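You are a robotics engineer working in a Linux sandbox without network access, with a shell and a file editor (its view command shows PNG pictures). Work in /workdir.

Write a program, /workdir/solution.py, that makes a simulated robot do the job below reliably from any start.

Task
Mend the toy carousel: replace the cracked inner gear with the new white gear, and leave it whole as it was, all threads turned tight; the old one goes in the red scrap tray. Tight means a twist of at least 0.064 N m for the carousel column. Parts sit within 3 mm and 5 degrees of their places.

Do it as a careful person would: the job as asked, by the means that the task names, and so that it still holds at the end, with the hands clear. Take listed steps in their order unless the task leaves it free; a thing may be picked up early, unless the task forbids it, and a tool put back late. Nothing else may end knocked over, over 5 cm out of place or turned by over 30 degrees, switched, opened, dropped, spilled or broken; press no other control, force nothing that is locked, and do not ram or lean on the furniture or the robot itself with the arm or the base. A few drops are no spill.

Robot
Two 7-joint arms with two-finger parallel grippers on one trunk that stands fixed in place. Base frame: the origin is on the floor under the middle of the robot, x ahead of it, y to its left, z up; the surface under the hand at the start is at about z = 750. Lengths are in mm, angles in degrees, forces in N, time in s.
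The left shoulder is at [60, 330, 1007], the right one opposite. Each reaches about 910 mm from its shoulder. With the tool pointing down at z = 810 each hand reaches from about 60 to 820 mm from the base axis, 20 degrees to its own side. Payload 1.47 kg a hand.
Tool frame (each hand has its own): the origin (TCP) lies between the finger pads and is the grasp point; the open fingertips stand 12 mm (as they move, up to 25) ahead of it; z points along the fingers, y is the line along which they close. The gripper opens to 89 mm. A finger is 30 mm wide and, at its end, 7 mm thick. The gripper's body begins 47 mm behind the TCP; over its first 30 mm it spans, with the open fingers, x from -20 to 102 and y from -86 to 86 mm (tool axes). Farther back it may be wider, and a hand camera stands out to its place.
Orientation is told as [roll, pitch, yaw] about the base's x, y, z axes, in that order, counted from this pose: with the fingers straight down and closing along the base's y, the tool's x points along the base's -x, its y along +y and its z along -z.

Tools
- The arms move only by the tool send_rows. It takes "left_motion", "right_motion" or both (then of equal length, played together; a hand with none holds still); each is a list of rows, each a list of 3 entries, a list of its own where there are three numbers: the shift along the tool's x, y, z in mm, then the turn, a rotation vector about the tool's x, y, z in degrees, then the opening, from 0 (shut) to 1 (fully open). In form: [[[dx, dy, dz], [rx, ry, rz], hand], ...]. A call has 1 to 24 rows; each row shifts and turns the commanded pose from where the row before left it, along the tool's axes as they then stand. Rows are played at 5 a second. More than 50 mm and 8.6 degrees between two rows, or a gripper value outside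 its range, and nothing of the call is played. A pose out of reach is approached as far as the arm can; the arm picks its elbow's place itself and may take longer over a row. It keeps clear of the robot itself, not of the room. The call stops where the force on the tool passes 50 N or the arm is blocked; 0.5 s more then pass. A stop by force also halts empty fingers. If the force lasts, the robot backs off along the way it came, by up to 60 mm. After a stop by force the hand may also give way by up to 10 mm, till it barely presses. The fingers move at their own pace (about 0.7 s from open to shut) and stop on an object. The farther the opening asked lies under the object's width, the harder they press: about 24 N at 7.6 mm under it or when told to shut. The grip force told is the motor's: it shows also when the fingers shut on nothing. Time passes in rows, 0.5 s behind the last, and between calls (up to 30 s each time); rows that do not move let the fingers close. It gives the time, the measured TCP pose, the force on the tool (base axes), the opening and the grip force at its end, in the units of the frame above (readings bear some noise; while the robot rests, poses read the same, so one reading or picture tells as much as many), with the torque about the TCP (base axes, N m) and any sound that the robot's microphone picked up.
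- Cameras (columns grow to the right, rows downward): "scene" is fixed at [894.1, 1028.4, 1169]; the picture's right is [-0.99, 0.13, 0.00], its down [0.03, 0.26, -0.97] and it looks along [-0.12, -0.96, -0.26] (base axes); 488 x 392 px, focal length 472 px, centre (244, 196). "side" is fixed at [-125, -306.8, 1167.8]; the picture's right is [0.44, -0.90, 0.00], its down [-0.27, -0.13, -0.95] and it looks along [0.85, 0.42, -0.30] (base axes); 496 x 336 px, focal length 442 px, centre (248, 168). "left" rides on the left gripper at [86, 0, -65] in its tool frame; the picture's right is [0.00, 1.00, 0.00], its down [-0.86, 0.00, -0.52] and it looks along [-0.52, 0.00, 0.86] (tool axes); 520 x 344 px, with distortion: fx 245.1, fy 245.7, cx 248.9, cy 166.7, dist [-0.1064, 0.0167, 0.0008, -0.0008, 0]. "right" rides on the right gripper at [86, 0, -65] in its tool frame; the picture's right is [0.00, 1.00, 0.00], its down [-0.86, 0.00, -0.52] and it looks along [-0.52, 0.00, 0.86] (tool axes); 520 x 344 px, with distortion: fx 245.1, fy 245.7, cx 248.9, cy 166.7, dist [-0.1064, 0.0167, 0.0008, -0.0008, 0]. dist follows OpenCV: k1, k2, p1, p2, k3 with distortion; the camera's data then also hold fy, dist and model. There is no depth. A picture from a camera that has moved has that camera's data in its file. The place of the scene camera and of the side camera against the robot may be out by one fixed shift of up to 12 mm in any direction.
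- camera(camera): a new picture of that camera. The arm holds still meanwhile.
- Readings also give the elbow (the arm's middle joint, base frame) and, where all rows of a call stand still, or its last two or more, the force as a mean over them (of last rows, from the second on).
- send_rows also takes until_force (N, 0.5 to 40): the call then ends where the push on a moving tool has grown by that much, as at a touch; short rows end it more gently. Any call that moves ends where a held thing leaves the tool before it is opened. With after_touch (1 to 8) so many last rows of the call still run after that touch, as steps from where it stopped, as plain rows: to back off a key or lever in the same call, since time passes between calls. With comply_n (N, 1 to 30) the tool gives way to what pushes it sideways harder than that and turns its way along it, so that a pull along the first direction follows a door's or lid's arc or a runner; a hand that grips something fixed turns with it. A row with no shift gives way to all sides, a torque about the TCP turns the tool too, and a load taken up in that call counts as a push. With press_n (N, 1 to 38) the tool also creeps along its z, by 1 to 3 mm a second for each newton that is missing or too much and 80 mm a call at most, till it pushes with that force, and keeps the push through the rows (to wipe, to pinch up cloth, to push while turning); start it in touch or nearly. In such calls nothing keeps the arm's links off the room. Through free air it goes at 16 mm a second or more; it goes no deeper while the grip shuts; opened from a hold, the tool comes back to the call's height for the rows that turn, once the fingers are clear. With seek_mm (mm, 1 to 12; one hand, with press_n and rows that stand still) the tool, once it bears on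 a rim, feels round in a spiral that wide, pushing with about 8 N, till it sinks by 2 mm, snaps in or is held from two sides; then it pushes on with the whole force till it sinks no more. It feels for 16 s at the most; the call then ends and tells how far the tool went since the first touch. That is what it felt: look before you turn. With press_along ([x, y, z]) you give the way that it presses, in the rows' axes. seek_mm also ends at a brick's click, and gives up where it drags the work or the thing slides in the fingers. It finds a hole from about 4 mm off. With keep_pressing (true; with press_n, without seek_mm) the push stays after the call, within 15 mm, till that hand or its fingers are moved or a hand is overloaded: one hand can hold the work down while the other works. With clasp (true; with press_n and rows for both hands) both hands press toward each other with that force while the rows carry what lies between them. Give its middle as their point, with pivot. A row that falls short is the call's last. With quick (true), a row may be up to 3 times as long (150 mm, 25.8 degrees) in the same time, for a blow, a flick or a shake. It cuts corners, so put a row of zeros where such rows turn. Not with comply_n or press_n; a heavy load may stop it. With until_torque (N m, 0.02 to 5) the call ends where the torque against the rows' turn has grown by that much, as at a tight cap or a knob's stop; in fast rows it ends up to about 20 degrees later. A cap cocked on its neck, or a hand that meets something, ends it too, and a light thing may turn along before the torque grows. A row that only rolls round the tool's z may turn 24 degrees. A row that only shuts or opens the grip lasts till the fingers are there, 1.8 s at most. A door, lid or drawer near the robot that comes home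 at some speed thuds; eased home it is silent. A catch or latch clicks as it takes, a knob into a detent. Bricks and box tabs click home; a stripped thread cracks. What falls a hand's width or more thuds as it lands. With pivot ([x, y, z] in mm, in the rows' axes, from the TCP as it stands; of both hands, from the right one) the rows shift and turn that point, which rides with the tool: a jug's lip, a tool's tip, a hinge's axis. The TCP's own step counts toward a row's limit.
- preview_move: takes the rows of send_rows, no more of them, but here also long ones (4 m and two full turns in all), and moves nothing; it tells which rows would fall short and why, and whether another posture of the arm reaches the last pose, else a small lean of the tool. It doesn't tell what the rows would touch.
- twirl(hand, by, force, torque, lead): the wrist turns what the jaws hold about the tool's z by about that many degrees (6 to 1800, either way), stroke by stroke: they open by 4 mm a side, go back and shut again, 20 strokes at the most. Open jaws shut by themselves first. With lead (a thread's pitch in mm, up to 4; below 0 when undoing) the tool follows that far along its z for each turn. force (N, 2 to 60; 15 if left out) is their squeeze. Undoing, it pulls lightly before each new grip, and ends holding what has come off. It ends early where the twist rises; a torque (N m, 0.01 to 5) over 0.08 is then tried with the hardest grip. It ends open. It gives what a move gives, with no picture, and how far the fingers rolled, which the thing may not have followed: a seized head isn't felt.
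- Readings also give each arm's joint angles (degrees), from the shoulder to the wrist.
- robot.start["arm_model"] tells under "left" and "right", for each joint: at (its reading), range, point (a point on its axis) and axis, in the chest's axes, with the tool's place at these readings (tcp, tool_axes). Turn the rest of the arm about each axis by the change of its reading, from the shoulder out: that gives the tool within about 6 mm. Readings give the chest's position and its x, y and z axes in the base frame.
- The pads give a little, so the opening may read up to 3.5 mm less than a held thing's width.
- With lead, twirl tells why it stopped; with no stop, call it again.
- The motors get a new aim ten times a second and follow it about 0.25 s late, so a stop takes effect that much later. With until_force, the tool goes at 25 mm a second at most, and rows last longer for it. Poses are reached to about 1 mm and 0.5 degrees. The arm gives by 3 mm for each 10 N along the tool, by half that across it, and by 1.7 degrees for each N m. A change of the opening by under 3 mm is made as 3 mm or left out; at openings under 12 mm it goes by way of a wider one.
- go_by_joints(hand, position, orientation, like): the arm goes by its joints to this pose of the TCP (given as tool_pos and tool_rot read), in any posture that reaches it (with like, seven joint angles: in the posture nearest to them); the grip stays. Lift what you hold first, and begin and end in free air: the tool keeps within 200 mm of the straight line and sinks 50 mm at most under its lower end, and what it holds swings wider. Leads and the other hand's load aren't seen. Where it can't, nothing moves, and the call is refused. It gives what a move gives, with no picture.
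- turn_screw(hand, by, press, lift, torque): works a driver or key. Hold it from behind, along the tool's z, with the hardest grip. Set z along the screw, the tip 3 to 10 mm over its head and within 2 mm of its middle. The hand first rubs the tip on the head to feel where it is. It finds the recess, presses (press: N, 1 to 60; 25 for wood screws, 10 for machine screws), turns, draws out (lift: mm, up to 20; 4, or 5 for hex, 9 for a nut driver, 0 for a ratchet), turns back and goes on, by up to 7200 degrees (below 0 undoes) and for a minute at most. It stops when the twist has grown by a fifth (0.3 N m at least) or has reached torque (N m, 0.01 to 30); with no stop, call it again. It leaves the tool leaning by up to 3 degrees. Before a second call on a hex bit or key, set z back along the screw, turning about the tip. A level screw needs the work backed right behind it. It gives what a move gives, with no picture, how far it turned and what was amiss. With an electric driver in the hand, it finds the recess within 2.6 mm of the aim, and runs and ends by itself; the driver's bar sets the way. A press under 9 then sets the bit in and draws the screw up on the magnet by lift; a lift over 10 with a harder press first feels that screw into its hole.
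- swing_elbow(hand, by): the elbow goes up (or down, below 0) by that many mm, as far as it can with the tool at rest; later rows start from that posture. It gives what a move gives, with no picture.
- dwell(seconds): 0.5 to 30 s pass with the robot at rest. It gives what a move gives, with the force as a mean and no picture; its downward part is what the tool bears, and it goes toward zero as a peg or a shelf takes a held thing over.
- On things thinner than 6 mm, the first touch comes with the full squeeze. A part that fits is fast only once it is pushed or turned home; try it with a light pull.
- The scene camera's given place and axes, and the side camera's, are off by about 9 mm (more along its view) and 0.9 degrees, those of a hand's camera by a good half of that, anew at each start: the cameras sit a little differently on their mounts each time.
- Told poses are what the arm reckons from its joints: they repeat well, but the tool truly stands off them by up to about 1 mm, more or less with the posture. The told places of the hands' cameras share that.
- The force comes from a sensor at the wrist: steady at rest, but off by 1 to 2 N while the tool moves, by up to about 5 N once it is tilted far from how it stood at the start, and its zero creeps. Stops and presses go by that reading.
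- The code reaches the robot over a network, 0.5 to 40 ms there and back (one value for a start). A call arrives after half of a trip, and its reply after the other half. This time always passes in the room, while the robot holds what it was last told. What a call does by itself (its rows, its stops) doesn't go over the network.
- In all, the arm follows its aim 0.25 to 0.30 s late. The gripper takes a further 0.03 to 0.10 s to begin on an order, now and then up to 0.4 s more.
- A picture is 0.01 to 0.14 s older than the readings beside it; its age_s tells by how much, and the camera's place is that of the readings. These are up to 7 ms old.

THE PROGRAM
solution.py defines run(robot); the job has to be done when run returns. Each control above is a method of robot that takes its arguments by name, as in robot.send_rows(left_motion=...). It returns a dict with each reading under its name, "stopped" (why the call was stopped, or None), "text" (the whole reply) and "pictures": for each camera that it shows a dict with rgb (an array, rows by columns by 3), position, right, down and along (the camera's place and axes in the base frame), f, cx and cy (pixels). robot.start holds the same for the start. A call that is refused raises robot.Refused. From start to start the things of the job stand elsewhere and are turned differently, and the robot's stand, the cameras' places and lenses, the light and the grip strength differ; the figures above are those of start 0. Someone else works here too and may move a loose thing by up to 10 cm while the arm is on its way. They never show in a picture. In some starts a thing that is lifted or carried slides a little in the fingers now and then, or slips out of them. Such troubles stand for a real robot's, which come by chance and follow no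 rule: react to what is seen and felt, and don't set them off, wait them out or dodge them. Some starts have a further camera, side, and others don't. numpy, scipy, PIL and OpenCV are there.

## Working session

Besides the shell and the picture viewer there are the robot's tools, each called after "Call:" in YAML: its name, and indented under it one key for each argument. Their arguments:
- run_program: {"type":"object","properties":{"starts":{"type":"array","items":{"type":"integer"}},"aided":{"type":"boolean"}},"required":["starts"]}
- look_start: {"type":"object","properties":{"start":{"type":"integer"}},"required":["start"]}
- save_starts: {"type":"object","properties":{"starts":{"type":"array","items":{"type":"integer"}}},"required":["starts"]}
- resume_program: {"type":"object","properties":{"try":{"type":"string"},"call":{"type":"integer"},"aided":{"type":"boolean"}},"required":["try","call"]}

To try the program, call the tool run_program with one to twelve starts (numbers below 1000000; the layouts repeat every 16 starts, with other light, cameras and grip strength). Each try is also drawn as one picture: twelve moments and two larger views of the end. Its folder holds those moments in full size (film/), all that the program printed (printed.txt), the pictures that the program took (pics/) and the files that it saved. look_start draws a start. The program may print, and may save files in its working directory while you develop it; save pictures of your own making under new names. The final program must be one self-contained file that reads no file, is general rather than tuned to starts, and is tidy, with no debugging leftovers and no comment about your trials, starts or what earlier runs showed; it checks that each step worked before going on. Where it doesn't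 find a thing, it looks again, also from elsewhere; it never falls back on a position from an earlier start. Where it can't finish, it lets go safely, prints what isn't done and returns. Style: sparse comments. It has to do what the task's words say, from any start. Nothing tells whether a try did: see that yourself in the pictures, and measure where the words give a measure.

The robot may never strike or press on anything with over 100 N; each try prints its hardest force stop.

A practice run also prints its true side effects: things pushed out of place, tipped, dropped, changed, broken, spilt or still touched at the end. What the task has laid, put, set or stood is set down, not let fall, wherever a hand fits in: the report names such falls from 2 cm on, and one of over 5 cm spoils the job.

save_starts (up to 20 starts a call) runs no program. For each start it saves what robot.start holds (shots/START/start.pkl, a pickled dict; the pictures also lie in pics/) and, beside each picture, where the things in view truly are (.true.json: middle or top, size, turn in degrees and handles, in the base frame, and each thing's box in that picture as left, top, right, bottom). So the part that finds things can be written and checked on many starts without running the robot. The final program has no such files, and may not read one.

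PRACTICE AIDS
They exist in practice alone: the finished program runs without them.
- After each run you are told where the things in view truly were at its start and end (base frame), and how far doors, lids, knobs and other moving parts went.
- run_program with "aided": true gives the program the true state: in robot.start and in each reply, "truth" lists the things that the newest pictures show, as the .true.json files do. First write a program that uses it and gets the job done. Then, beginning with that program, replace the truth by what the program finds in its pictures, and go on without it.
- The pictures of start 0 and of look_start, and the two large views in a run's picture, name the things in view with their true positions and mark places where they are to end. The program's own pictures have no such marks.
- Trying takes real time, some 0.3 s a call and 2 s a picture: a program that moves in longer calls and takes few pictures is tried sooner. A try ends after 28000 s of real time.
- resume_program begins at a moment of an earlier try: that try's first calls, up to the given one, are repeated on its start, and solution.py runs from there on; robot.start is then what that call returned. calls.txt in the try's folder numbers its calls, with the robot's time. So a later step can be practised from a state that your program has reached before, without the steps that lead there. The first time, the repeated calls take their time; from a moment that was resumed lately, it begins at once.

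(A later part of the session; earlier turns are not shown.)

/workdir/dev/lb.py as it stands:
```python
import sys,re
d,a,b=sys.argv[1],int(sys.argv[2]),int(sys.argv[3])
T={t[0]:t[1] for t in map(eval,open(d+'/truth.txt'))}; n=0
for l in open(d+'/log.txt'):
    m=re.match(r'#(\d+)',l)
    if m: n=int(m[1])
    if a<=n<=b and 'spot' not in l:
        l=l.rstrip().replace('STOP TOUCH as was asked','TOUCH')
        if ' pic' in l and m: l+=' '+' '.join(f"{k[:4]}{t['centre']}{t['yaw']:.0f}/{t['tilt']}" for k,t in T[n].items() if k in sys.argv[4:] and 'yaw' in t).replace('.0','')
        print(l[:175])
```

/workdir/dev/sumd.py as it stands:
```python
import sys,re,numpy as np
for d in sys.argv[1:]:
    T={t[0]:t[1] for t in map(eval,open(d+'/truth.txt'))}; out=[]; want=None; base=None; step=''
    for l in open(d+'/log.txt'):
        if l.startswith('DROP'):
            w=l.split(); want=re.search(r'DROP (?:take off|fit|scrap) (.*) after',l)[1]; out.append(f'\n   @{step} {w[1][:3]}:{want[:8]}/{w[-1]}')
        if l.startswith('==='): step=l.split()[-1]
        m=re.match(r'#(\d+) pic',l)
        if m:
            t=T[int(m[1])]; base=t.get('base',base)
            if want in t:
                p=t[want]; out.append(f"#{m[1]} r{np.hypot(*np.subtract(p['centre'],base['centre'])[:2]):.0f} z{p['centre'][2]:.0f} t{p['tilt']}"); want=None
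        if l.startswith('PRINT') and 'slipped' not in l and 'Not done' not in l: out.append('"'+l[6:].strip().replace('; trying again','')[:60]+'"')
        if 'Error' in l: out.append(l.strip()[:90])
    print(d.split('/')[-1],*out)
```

Call:
run_program:
  starts: [16,19,23,25,29,31,49,60]
  aided: true

```text
start 16: the program ran to its end; ended at 104 s after 76 calls; force stops 0; side effects: none; picture: runs/034_start16/film.png
truly, at the start (base frame, mm): carousel base middle [592.0, 6.0, 804.0], turned -122.0 degrees; white gear middle [806.0, 197.0, 766.0], turned -134.0 degrees; carousel cover middle [592.0, 6.0, 799.0], turned -122.0 degrees; horse platform middle [592.0, 6.0, 855.0], turned -122.0 degrees; striped canopy middle [592.0, 6.0, 941.0], turned -122.0 degrees; carousel column middle [592.0, 6.0, 888.0], turned -122.0 degrees; scrap tray top [498.0, -185.0, 754.0], turned -160.0 degrees; red scrap tray middle [498.0, -185.0, 759.0], turned -160.0 degrees
truly, at the end (base frame, mm): carousel base middle [592.0, 6.0, 804.0], turned -122.0 degrees; white gear middle [806.0, 197.0, 766.0], turned -134.0 degrees; carousel cover middle [592.0, 6.0, 799.0], turned -122.0 degrees; horse platform middle [592.0, 5.0, 855.0], turned -122.0 degrees; striped canopy middle [704.0, 231.0, 778.0], turned 49.0 degrees; carousel column middle [592.0, 6.0, 888.0], turned -122.0 degrees; scrap tray top [498.0, -185.0, 754.0], turned -160.0 degrees
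truly, parts that move: drive stick turns from 0 (shut) to 25 (open) degrees: -0 at the start, -0 to -0 on the way, -0 at the end
the canopy slipped out of the fingers; trying again
Stopped: the canopy was not found.
Not done: take off the canopy; take off the column; take off the platform; take off the cover; take off the drive wheel; scrap the cracked gear; fit the white gear; fit the drive wheel; fit the cover; fit the platform; fit the column; fit the canopy

start 19: the program ran to its end; ended at 785 s after 633 calls; force stops 0; side effects: none; picture: runs/034_start19/film.png
truly, at the start (base frame, mm): carousel base middle [665.0, 94.0, 804.0], turned -154.0 degrees; white gear middle [824.0, 240.0, 766.0], turned -150.0 degrees; carousel cover middle [665.0, 94.0, 799.0], turned -154.0 degrees; horse platform middle [665.0, 94.0, 855.0], turned -154.0 degrees; striped canopy middle [665.0, 94.0, 941.0], turned -154.0 degrees; carousel column middle [665.0, 94.0, 888.0], turned -154.0 degrees; scrap tray top [500.0, -36.0, 754.0], turned -141.0 degrees; red scrap tray middle [500.0, -36.0, 759.0], turned -141.0 degrees
truly, at the end (base frame, mm): carousel base middle [667.0, 96.0, 804.0], turned -156.0 degrees; white gear middle [633.0, 82.0, 782.0], turned -92.0 degrees; carousel cover middle [667.0, 96.0, 799.0], turned -156.0 degrees; horse platform middle [667.0, 97.0, 855.0], turned -155.0 degrees; striped canopy middle [680.0, -151.0, 778.0], turned -148.0 degrees; carousel column middle [667.0, 96.0, 889.0], turned 35.0 degrees; cracked inner gear middle [499.0, -35.0, 766.0], turned 140.0 degrees; scrap tray top [500.0, -36.0, 754.0], turned -141.0 degrees
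truly, parts that move: drive stick turns from 0 (shut) to 25 (open) degrees: -0 at the start, -0 to -0 on the way, -0 at the end; front wheels turns from 0 (shut) to 360 (open) degrees: 0 at the start, 0 to 0 on the way, 0 at the end; rear wheels turns from 0 (shut) to 360 (open) degrees: 0 at the start, 0 to 0 on the way, 0 at the end
the canopy slipped out of the fingers; trying again
the cover slipped out of the fingers; trying again
the drive wheel slipped out of the fingers; trying again
the canopy slipped out of the fingers; trying again
the fingers did not close on the canopy; trying again
the fingers did not close on the canopy; trying again
the canopy is no longer between the fingers; trying again
the fingers did not close on the canopy; trying again
Stopped: the canopy is no longer between the fingers.
Not done: fit the canopy

start 23: the program ran to its end; ended at 686 s after 501 calls; force stops 0; side effects: none; picture: runs/034_start23/film.png
truly, at the start (base frame, mm): carousel base middle [676.0, 140.0, 804.0], turned -107.0 degrees; white gear middle [773.0, 334.0, 766.0], turned -83.0 degrees; carousel cover middle [676.0, 140.0, 799.0], turned -107.0 degrees; horse platform middle [676.0, 140.0, 855.0], turned -107.0 degrees; striped canopy middle [676.0, 140.0, 941.0], turned -107.0 degrees; carousel column middle [676.0, 140.0, 888.0], turned -107.0 degrees; scrap tray top [683.0, -107.0, 754.0], turned -93.0 degrees
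truly, at the end (base frame, mm): carousel base middle [673.0, 140.0, 804.0], turned -108.0 degrees; carousel cover middle [673.0, 140.0, 799.0], turned -109.0 degrees; horse platform middle [674.0, 141.0, 855.0], turned -105.0 degrees; striped canopy middle [637.0, 445.0, 782.0], turned -79.0 degrees; carousel column middle [691.0, -79.0, 769.0], turned 102.0 degrees; scrap tray top [683.0, -107.0, 754.0], turned -93.0 degrees
truly, parts that move: drive stick turns from 0 (shut) to 25 (open) degrees: -0 at the start, -0 to -0 on the way, -0 at the end; rear wheels turns from 0 (shut) to 360 (open) degrees: 0 at the start, 0 to 0 on the way, 0 at the end; light button slides from 0 (shut) to 3 (open) mm: -0 at the start, -0 to -0 on the way, -0 at the end
the drive wheel slipped out of the fingers; trying again
the white gear slipped out of the fingers; trying again
the cover slipped out of the fingers; trying again
the platform slipped out of the fingers; trying again
the column slipped out of the fingers; trying again
Stopped: the column is out of reach.
Not done: fit the column; fit the canopy

start 25: the program ran to its end; ended at 326 s after 181 calls; force stops 0; side effects: none; picture: runs/034_start25/film.png
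truly, at the start (base frame, mm): carousel base middle [649.0, 51.0, 804.0], turned -128.0 degrees; white gear middle [797.0, 170.0, 766.0], turned -107.0 degrees; carousel cover middle [649.0, 51.0, 799.0], turned -128.0 degrees; horse platform middle [649.0, 51.0, 855.0], turned -128.0 degrees; striped canopy middle [649.0, 51.0, 941.0], turned -128.0 degrees; carousel column middle [649.0, 51.0, 888.0], turned -128.0 degrees; scrap tray top [426.0, -102.0, 754.0], turned -166.0 degrees; red scrap tray middle [426.0, -102.0, 759.0], turned -166.0 degrees
truly, at the end (base frame, mm): carousel base middle [649.0, 51.0, 804.0], turned -127.0 degrees; white gear middle [797.0, 170.0, 766.0], turned -107.0 degrees; carousel cover middle [649.0, 51.0, 799.0], turned -127.0 degrees; horse platform middle [648.0, 51.0, 856.0], turned -152.0 degrees; striped canopy middle [801.0, 338.0, 782.0], turned -102.0 degrees; carousel column middle [603.0, 38.0, 914.0], turned -155.0 degrees; scrap tray top [426.0, -102.0, 754.0], turned -166.0 degrees
truly, parts that move: drive stick turns from 0 (shut) to 25 (open) degrees: -0 at the start, -0 to -0 on the way, -0 at the end; front wheels turns from 0 (shut) to 360 (open) degrees: 0 at the start, 0 to 0 on the way, 0 at the end; rear wheels turns from 0 (shut) to 360 (open) degrees: 0 at the start, 0 to 0 on the way, 0 at the end
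the column slipped out of the fingers; trying again
Stopped: the column was not found.
Not done: take off the column; take off the platform; take off the cover; take off the drive wheel; scrap the cracked gear; fit the white gear; fit the drive wheel; fit the cover; fit the platform; fit the column; fit the canopy

start 29: the program ran to its end; ended at 92 s after 75 calls; force stops 0; side effects: none; picture: runs/034_start29/film.png
truly, at the start (base frame, mm): carousel base middle [417.0, 387.0, 804.0], turned -143.0 degrees; white gear middle [477.0, 621.0, 766.0], turned -115.0 degrees; carousel cover middle [417.0, 387.0, 799.0], turned -143.0 degrees; horse platform middle [417.0, 387.0, 855.0], turned -143.0 degrees; striped canopy middle [417.0, 387.0, 941.0], turned -143.0 degrees; carousel column middle [417.0, 387.0, 888.0], turned -143.0 degrees; scrap tray top [534.0, 119.0, 754.0], turned -92.0 degrees; blue spares dish middle [477.0, 621.0, 759.0], turned -115.0 degrees; red scrap tray middle [534.0, 119.0, 759.0], turned -92.0 degrees; artificial plant middle [683.0, 484.0, 781.0], turned -129.0 degrees
truly, at the end (base frame, mm): carousel base middle [417.0, 387.0, 804.0], turned -143.0 degrees; white gear middle [477.0, 621.0, 766.0], turned -115.0 degrees; carousel cover middle [417.0, 387.0, 799.0], turned -143.0 degrees; horse platform middle [417.0, 388.0, 855.0], turned -143.0 degrees; striped canopy middle [357.0, 213.0, 778.0], turned 114.0 degrees; carousel column middle [417.0, 387.0, 888.0], turned -143.0 degrees; scrap tray top [534.0, 119.0, 754.0], turned -92.0 degrees; blue spares dish middle [477.0, 621.0, 759.0], turned -115.0 degrees
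truly, parts that move: drive stick turns from 0 (shut) to 25 (open) degrees: -0 at the start, -0 to -0 on the way, -0 at the end
the canopy slipped out of the fingers; trying again
Stopped: the canopy was not found.
Not done: take off the canopy; take off the column; take off the platform; take off the cover; take off the drive wheel; scrap the cracked gear; fit the white gear; fit the drive wheel; fit the cover; fit the platform; fit the column; fit the canopy

start 31: the program ran to its end; ended at 80 s after 64 calls; force stops 0; side effects: none; picture: runs/034_start31/film.png
truly, at the start (base frame, mm): carousel base middle [468.0, 378.0, 804.0], turned -113.0 degrees; white gear middle [463.0, 651.0, 766.0], turned -92.0 degrees; carousel cover middle [468.0, 378.0, 799.0], turned -113.0 degrees; horse platform middle [468.0, 378.0, 855.0], turned -113.0 degrees; striped canopy middle [468.0, 378.0, 941.0], turned -113.0 degrees; carousel column middle [468.0, 378.0, 888.0], turned -113.0 degrees; scrap tray top [478.0, 125.0, 754.0], turned -87.0 degrees; blue spares dish middle [463.0, 651.0, 759.0], turned -92.0 degrees; red scrap tray middle [478.0, 125.0, 759.0], turned -87.0 degrees; artificial plant middle [683.0, 484.0, 781.0], turned -129.0 degrees
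truly, at the end (base frame, mm): carousel base middle [468.0, 378.0, 804.0], turned -113.0 degrees; white gear middle [463.0, 651.0, 766.0], turned -92.0 degrees; carousel cover middle [468.0, 378.0, 799.0], turned -113.0 degrees; horse platform middle [468.0, 378.0, 855.0], turned -114.0 degrees; striped canopy middle [403.0, 452.0, 837.0], turned -123.0 degrees; carousel column middle [468.0, 378.0, 888.0], turned -113.0 degrees; scrap tray top [478.0, 125.0, 754.0], turned -87.0 degrees; blue spares dish middle [463.0, 651.0, 759.0], turned -92.0 degrees
truly, parts that move: drive stick turns from 0 (shut) to 25 (open) degrees: -0 at the start, -0 to -0 on the way, -0 at the end
the canopy slipped out of the fingers; trying again
Stopped: the canopy was not found.
Not done: take off the canopy; take off the column; take off the platform; take off the cover; take off the drive wheel; scrap the cracked gear; fit the white gear; fit the drive wheel; fit the cover; fit the platform; fit the column; fit the canopy

start 49: the program ran to its end; ended at 389 s after 338 calls; force stops 0; side effects: plant was pushed out of place; carousel worn was dropped, not set down; picture: runs/034_start49/film.png
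truly, at the start (base frame, mm): carousel base middle [479.0, 370.0, 804.0], turned -72.0 degrees; white gear middle [476.0, 582.0, 766.0], turned -85.0 degrees; carousel cover middle [479.0, 370.0, 799.0], turned -72.0 degrees; horse platform middle [479.0, 370.0, 855.0], turned -72.0 degrees; striped canopy middle [479.0, 370.0, 941.0], turned -72.0 degrees; carousel column middle [479.0, 370.0, 888.0], turned -72.0 degrees; scrap tray top [532.0, 147.0, 754.0], turned -79.0 degrees; blue spares dish middle [476.0, 582.0, 759.0], turned -85.0 degrees; red scrap tray middle [532.0, 147.0, 759.0], turned -79.0 degrees; artificial plant middle [683.0, 484.0, 781.0], turned -129.0 degrees; plush flower middle [692.0, 351.0, 768.0]
truly, at the end (base frame, mm): carousel base middle [478.0, 370.0, 804.0], turned -73.0 degrees; white gear middle [476.0, 582.0, 766.0], turned -85.0 degrees; blue drive wheel middle [528.0, 715.0, 777.0], turned -6.0 degrees; carousel cover middle [703.0, 186.0, 771.0], turned -1.0 degrees; horse platform middle [384.0, 50.0, 781.0], turned -87.0 degrees; striped canopy middle [368.0, 723.0, 782.0], turned -26.0 degrees; carousel column middle [374.0, 483.0, 792.0], turned 30.0 degrees; cracked inner gear middle [513.0, 344.0, 783.0], turned -97.0 degrees; scrap tray top [532.0, 147.0, 754.0], turned -79.0 degrees; blue spares dish middle [476.0, 582.0, 759.0], turned -85.0 degrees
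truly, parts that move: drive stick turns from 0 (shut) to 25 (open) degrees: -0 at the start, -0 to -0 on the way, -0 at the end; light button slides from 0 (shut) to 3 (open) mm: -0 at the start, -0 to -0 on the way, -0 at the end; front wheels turns from 0 (shut) to 360 (open) degrees: 0 at the start, 0 to 0 on the way, 0 at the end; rear wheels turns from 0 (shut) to 360 (open) degrees: 0 at the start, 0 to 0 on the way, 0 at the end
the column slipped out of the fingers; trying again
the drive wheel slipped out of the fingers; trying again
the cracked gear slipped out of the fingers; trying again
Stopped: the cracked gear was not found.
Not done: scrap the cracked gear; fit the white gear; fit the drive wheel; fit the cover; fit the platform; fit the column; fit the canopy

start 60: the program ran to its end; ended at 81 s after 62 calls; force stops 0; side effects: none; picture: runs/034_start60/film.png
truly, at the start (base frame, mm): carousel base middle [302.0, 600.0, 804.0], turned -87.0 degrees; white gear middle [380.0, 822.0, 766.0], turned -70.0 degrees; carousel cover middle [302.0, 600.0, 799.0], turned -87.0 degrees; horse platform middle [302.0, 600.0, 855.0], turned -87.0 degrees; striped canopy middle [302.0, 600.0, 941.0], turned -87.0 degrees; carousel column middle [302.0, 600.0, 888.0], turned -87.0 degrees; scrap tray top [420.0, 342.0, 754.0], turned -110.0 degrees; blue spares dish middle [380.0, 822.0, 759.0], turned -70.0 degrees
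truly, at the end (base frame, mm): carousel base middle [302.0, 600.0, 804.0], turned -87.0 degrees; white gear middle [380.0, 822.0, 766.0], turned -70.0 degrees; carousel cover middle [302.0, 600.0, 799.0], turned -87.0 degrees; horse platform middle [303.0, 599.0, 855.0], turned -86.0 degrees; striped canopy middle [259.0, 645.0, 879.0], turned -110.0 degrees; carousel column middle [302.0, 600.0, 888.0], turned -87.0 degrees; scrap tray top [420.0, 342.0, 754.0], turned -110.0 degrees; red scrap tray middle [420.0, 342.0, 759.0], turned -110.0 degrees
truly, parts that move: drive stick turns from 0 (shut) to 25 (open) degrees: -0 at the start, -0 to -0 on the way, -0 at the end
the canopy slipped out of the fingers; trying again
Stopped: the canopy was not found.
Not done: take off the canopy; take off the column; take off the platform; take off the cover; take off the drive wheel; scrap the cracked gear; fit the white gear; fit the drive wheel; fit the cover; fit the platform; fit the column; fit the canopy
```

```bash
cd /workdir && python dev/sumd.py runs/034_*; for f in runs/0{1,2}*/log.txt; do grep -l "left the tool" $f; done; for f in $(grep -l "left the tool" runs/0{0,1,2}*/log.txt); do echo == $f; grep -B3 "left the tool" $f | grep "^#" | sed 's/ r\[.*\] w/ w/' | cut -c1-80; done
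```

```text
034_start16 
   @33 tak:canopy/106 #52 r251 z778 t145 "Stopped: the canopy was not found."
034_start19 
   @33 tak:canopy/75 #52 r187 z778 t145 
   @180 tak:cover/84 #200 r1 z799 t0 
   @222 tak:drive wh/88 #239 r0 z797 t0 
   @532 fit:canopy/50 #552 r206 z778 t145 "the fingers did not close on the canopy" "the fingers did not close on the canopy" "the canopy is no longer between the fingers" "the fingers did not close on the canopy" "Stopped: the canopy is no longer between the fingers."
034_start23 
   @208 tak:drive wh/67 #228 r0 z797 t0 
   @285 fit:white ge/86 #306 r213 z766 t0 
   @365 fit:cover/56 #387 r476 z772 t1 
   @413 fit:platform/107 #435 r161 z781 t0 
   @462 fit:column/107 #481 r220 z769 t90 "Stopped: the column is out of reach."
034_start25 
   @55 tak:column/112 #148 r43 z914 t32 "Stopped: the column was not found."
034_start29 
   @32 tak:canopy/87 #54 r184 z778 t144 "Stopped: the canopy was not found."
034_start31 
   @32 tak:canopy/114 #53 r98 z837 t68 "Stopped: the canopy was not found."
034_start49 
   @54 tak:column/47 #150 r0 z892 t0 
   @224 tak:drive wh/104 #245 r1 z797 t0 
   @266 scr:cracked /69 #296 r45 z783 t123 "Stopped: the cracked gear was not found."
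034_start60 
   @32 tak:canopy/85 #51 r62 z879 t60 "Stopped: the canopy was not found."
runs/017_start2/log.txt
runs/019_start22/log.txt
runs/021_start44/log.txt
== runs/017_start2/log.txt
#411 t492 l1  p[391.8 -61.7 781.2] w31.9 f28.1  
#412 pic left
#413 t493 l3  p[391.1 -61.9 805.7] w19.6 f0.1 STOP stopped in row 3 (left hand):
== runs/019_start22/log.txt
#236 t288 r1  p[630.8 -63.0 831.9] w42.1 f23.6  
#237 pic right
#238 t290 r8  p[631.7 -63.2 910.3] w30.4 f0.1 STOP the held thing left the tool;
== runs/021_start44/log.txt
#188 t230 l1  p[303.1 600.4 833.6] w41.6 f28.0  
#189 t232 l8  p[303.2 600.9 888.7] w30.4 f0.1 STOP the held thing left the tool;grep: runs/00*/log.txt: No such file or directory
```

```bash
cd /workdir && python dev/lb.py runs/034_start49 292 340 | grep -v "matches" | sed 's/ T\[[^]]*\]//' | cut -c1-130 | head -80; grep -n "plant" runs/034_start49/log.txt | head
```

```text
#292 t331 l4  p[489.8 338.2 953.4] r[0.0 0.0 -179.0] F[0.1 -0.4 0.2] w39.2 f0.0
#293 t332 l2  p[489.9 338.6 892.0] r[-0.5 -0.1 -179.2] F[0.2 -0.4 0.6] w39.2 f0.1
#294 t333 l2  p[491.1 337.3 858.1] r[-0.5 0.1 -179.4] F[2.4 -1.3 2.6] w39.2 f0.0
#295 t334 l1  p[491.1 337.3 858.0] r[-0.6 0.1 -179.4] F[2.7 -1.5 2.2] w39.2 f0.1
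#296 pic left 
   height_over 7.2 score 0.07
> search cracked gear
#297 t336 l8  p[489.5 338.6 1149.9] r[0.1 0.1 -178.9] F[0.2 -0.4 0.5] w39.2 f0.1
#298 t338 l5  p[480.0 337.9 1149.8] r[-0.2 30.9 -179.2] F[0.6 -0.9 -0.9] w39.2 f0.1
#299 t339 l1  p[480.0 337.9 1149.8] r[-0.3 30.9 -179.2] F[0.7 -1.0 -0.7] w39.2 f0.1
#300 pic left 
> inspect cracked gear
#301 t342 l8  p[650.1 410.2 893.2] r[0.0 -0.1 -172.1] F[0.2 -0.2 1.2] w39.2 f0.1
#302 t343 l1  p[650.0 410.0 880.2] r[-0.1 0.0 -172.1] F[0.0 -0.4 0.2] w39.2 f0.1
#303 t344 l1  p[650.0 410.0 880.3] r[-0.1 0.0 -172.1] F[0.0 -0.3 0.6] w39.2 f0.0
#304 pic left 
   see cracked gear False [650.0 410.2 750.4 17.8] moved 0.0 ERR [137.0 66.2] true [513.0, 344.0, 783.0] yaw -97.0 tilt 123
#305 t346 l7  p[641.4 410.1 1149.2] r[0.0 0.1 -172.1] F[0.0 0.0 -0.1] w39.2 f0.0
#306 t348 l9  p[421.7 120.0 1148.9] r[-0.1 31.1 149.8] F[0.5 0.2 -0.7] w39.2 f0.0
#307 t349 l1  p[421.8 119.7 1149.4] r[0.0 31.1 149.7] F[0.5 -0.4 -0.4] w39.2 f0.0
#308 pic left 
> inspect cracked gear
#309 t356 l13  p[404.1 608.0 891.8] r[-0.1 0.0 -141.2] F[-0.1 -0.1 0.4] w39.2 f0.0
#310 t358 l1  p[403.7 608.7 880.9] r[-0.1 0.0 -141.3] F[-0.3 -0.5 0.5] w39.2 f0.0
#311 t358 l1  p[403.7 608.6 880.9] r[-0.1 0.0 -141.2] F[-0.2 -0.6 0.5] w39.2 f0.1
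#312 pic left 
   see cracked gear False [403.6 607.8 750.4 17.8] moved 0.0 ERR [-109.4 263.8] true [513.0, 344.0, 783.0] yaw -97.0 tilt 123
> inspect cracked gear
#313 t360 l2  p[408.8 550.1 880.5] r[-0.2 0.1 -147.9] F[-0.1 -0.4 0.4] w39.2 f0.0
#314 t360 l1  p[409.0 550.3 880.4] r[0.0 0.0 -147.9] F[0.1 -0.2 0.2] w39.2 f0.0
#315 pic left 
   see cracked gear False [408.8 550.5 750.4 17.8] moved 0.0 ERR [-104.2 206.5] true [513.0, 344.0, 783.0] yaw -97.0 tilt 123
> inspect cracked gear
#316 t361 l1  p[408.7 550.4 884.6] r[-0.1 0.0 -147.9] F[-0.1 -0.3 0.1] w39.2 f0.0
#317 t363 l8  p[757.7 538.5 887.1] r[0.2 5.7 -163.2] F[-4.2 0.0 5.7] w39.2 f0.0
#318 t364 l1  p[757.8 538.2 886.6] r[0.1 5.9 -163.0] F[-7.5 -0.4 8.5] w39.6 f0.4
#319 t365 l1  p[757.8 538.1 886.2] r[0.0 6.0 -163.0] F[-6.7 -0.5 8.4] w39.6 f0.3
#320 pic left 
  other light button
   see cracked gear False [756.5 536.2 750.4 17.8] moved 0.0
#321 t367 l8  p[651.6 506.5 1145.7] r[0.1 4.0 -163.6] F[-0.3 -0.5 0.2] w39.2 f0.0
#322 t370 l6  p[415.8 552.4 1150.5] r[0.0 30.8 -147.7] F[-0.1 -0.9 -0.7] w39.2 f0.0
#323 t371 l1  p[415.4 553.0 1150.3] r[0.0 30.8 -147.8] F[0.0 -1.1 -0.7] w39.2 f0.1
#324 pic left 
> inspect cracked gear
#325 t376 l11  p[756.8 379.8 886.0] r[0.1 0.0 -176.0] F[0.4 -0.1 1.9] w39.2 f0.1
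#326 t377 l1  p[756.4 378.3 879.9] r[0.1 -0.1 -176.1] F[0.2 -0.1 0.7] w39.2 f0.1
#327 t378 l1  p[756.2 378.5 879.5] r[0.2 -0.1 -176.1] F[0.1 -0.3 0.6] w39.2 f0.2
#328 pic left 
   see cracked gear False [756.9 378.9 750.4 17.8] moved 0.0 ERR [243.9 34.9] true [513.0, 344.0, 783.0] yaw -97.0 tilt 123
> inspect cracked gear
#329 t379 l1  p[755.8 378.4 882.9] r[0.2 -0.2 -176.1] F[-0.4 -0.1 0.3] w39.2 f0.1
#330 t380 l3  p[679.5 279.9 883.5] r[-0.2 0.0 175.4] F[-0.3 -0.1 1.2] w39.2 f0.1
#331 t381 l1  p[679.9 280.3 879.4] r[-0.2 0.0 175.4] F[0.2 -0.3 0.4] w39.2 f0.1
#332 t382 l1  p[679.9 280.4 879.5] r[-0.2 0.0 175.5] F[0.0 -0.3 0.4] w39.2 f0.0
#333 pic left 
   see cracked gear False [679.9 280.3 750.4 17.8] moved 0.0 ERR [166.9 -63.7] true [513.0, 344.0, 783.0] yaw -97.0 tilt 123
> give_up
> back_off
#334 t382 l1  p[679.9 280.4 879.5] r[-0.2 0.0 175.5] F[0.0 -0.2 0.6] w57.2 f0.0
#335 t383 l1  p[680.2 279.9 905.6] r[0.1 0.1 175.5] F[-0.1 -0.5 1.1] w57.2 f0.0
#336 t384 l1  p[680.2 280.1 930.3] r[0.1 0.0 175.5] F[-0.2 -0.2 0.4] w57.2 f0.0
> stow left
#337 t386 l3  p[680.1 280.4 1039.9] r[0.2 0.0 175.5] F[-0.3 -0.3 0.9] w57.2 f0.0
#338 t389 l11  p[320.8 480.2 1120.2] r[0.1 -0.1 -149.9] F[-0.4 -0.3 0.4] w88.7 f0.0
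PRINT Stopped: the cracked gear was not found.
PRINT Not done: scrap the cracked gear; fit the white gear; fit the drive wheel; fit the cover; fit the platform; fit the column; 
18:  other artificial plant
```

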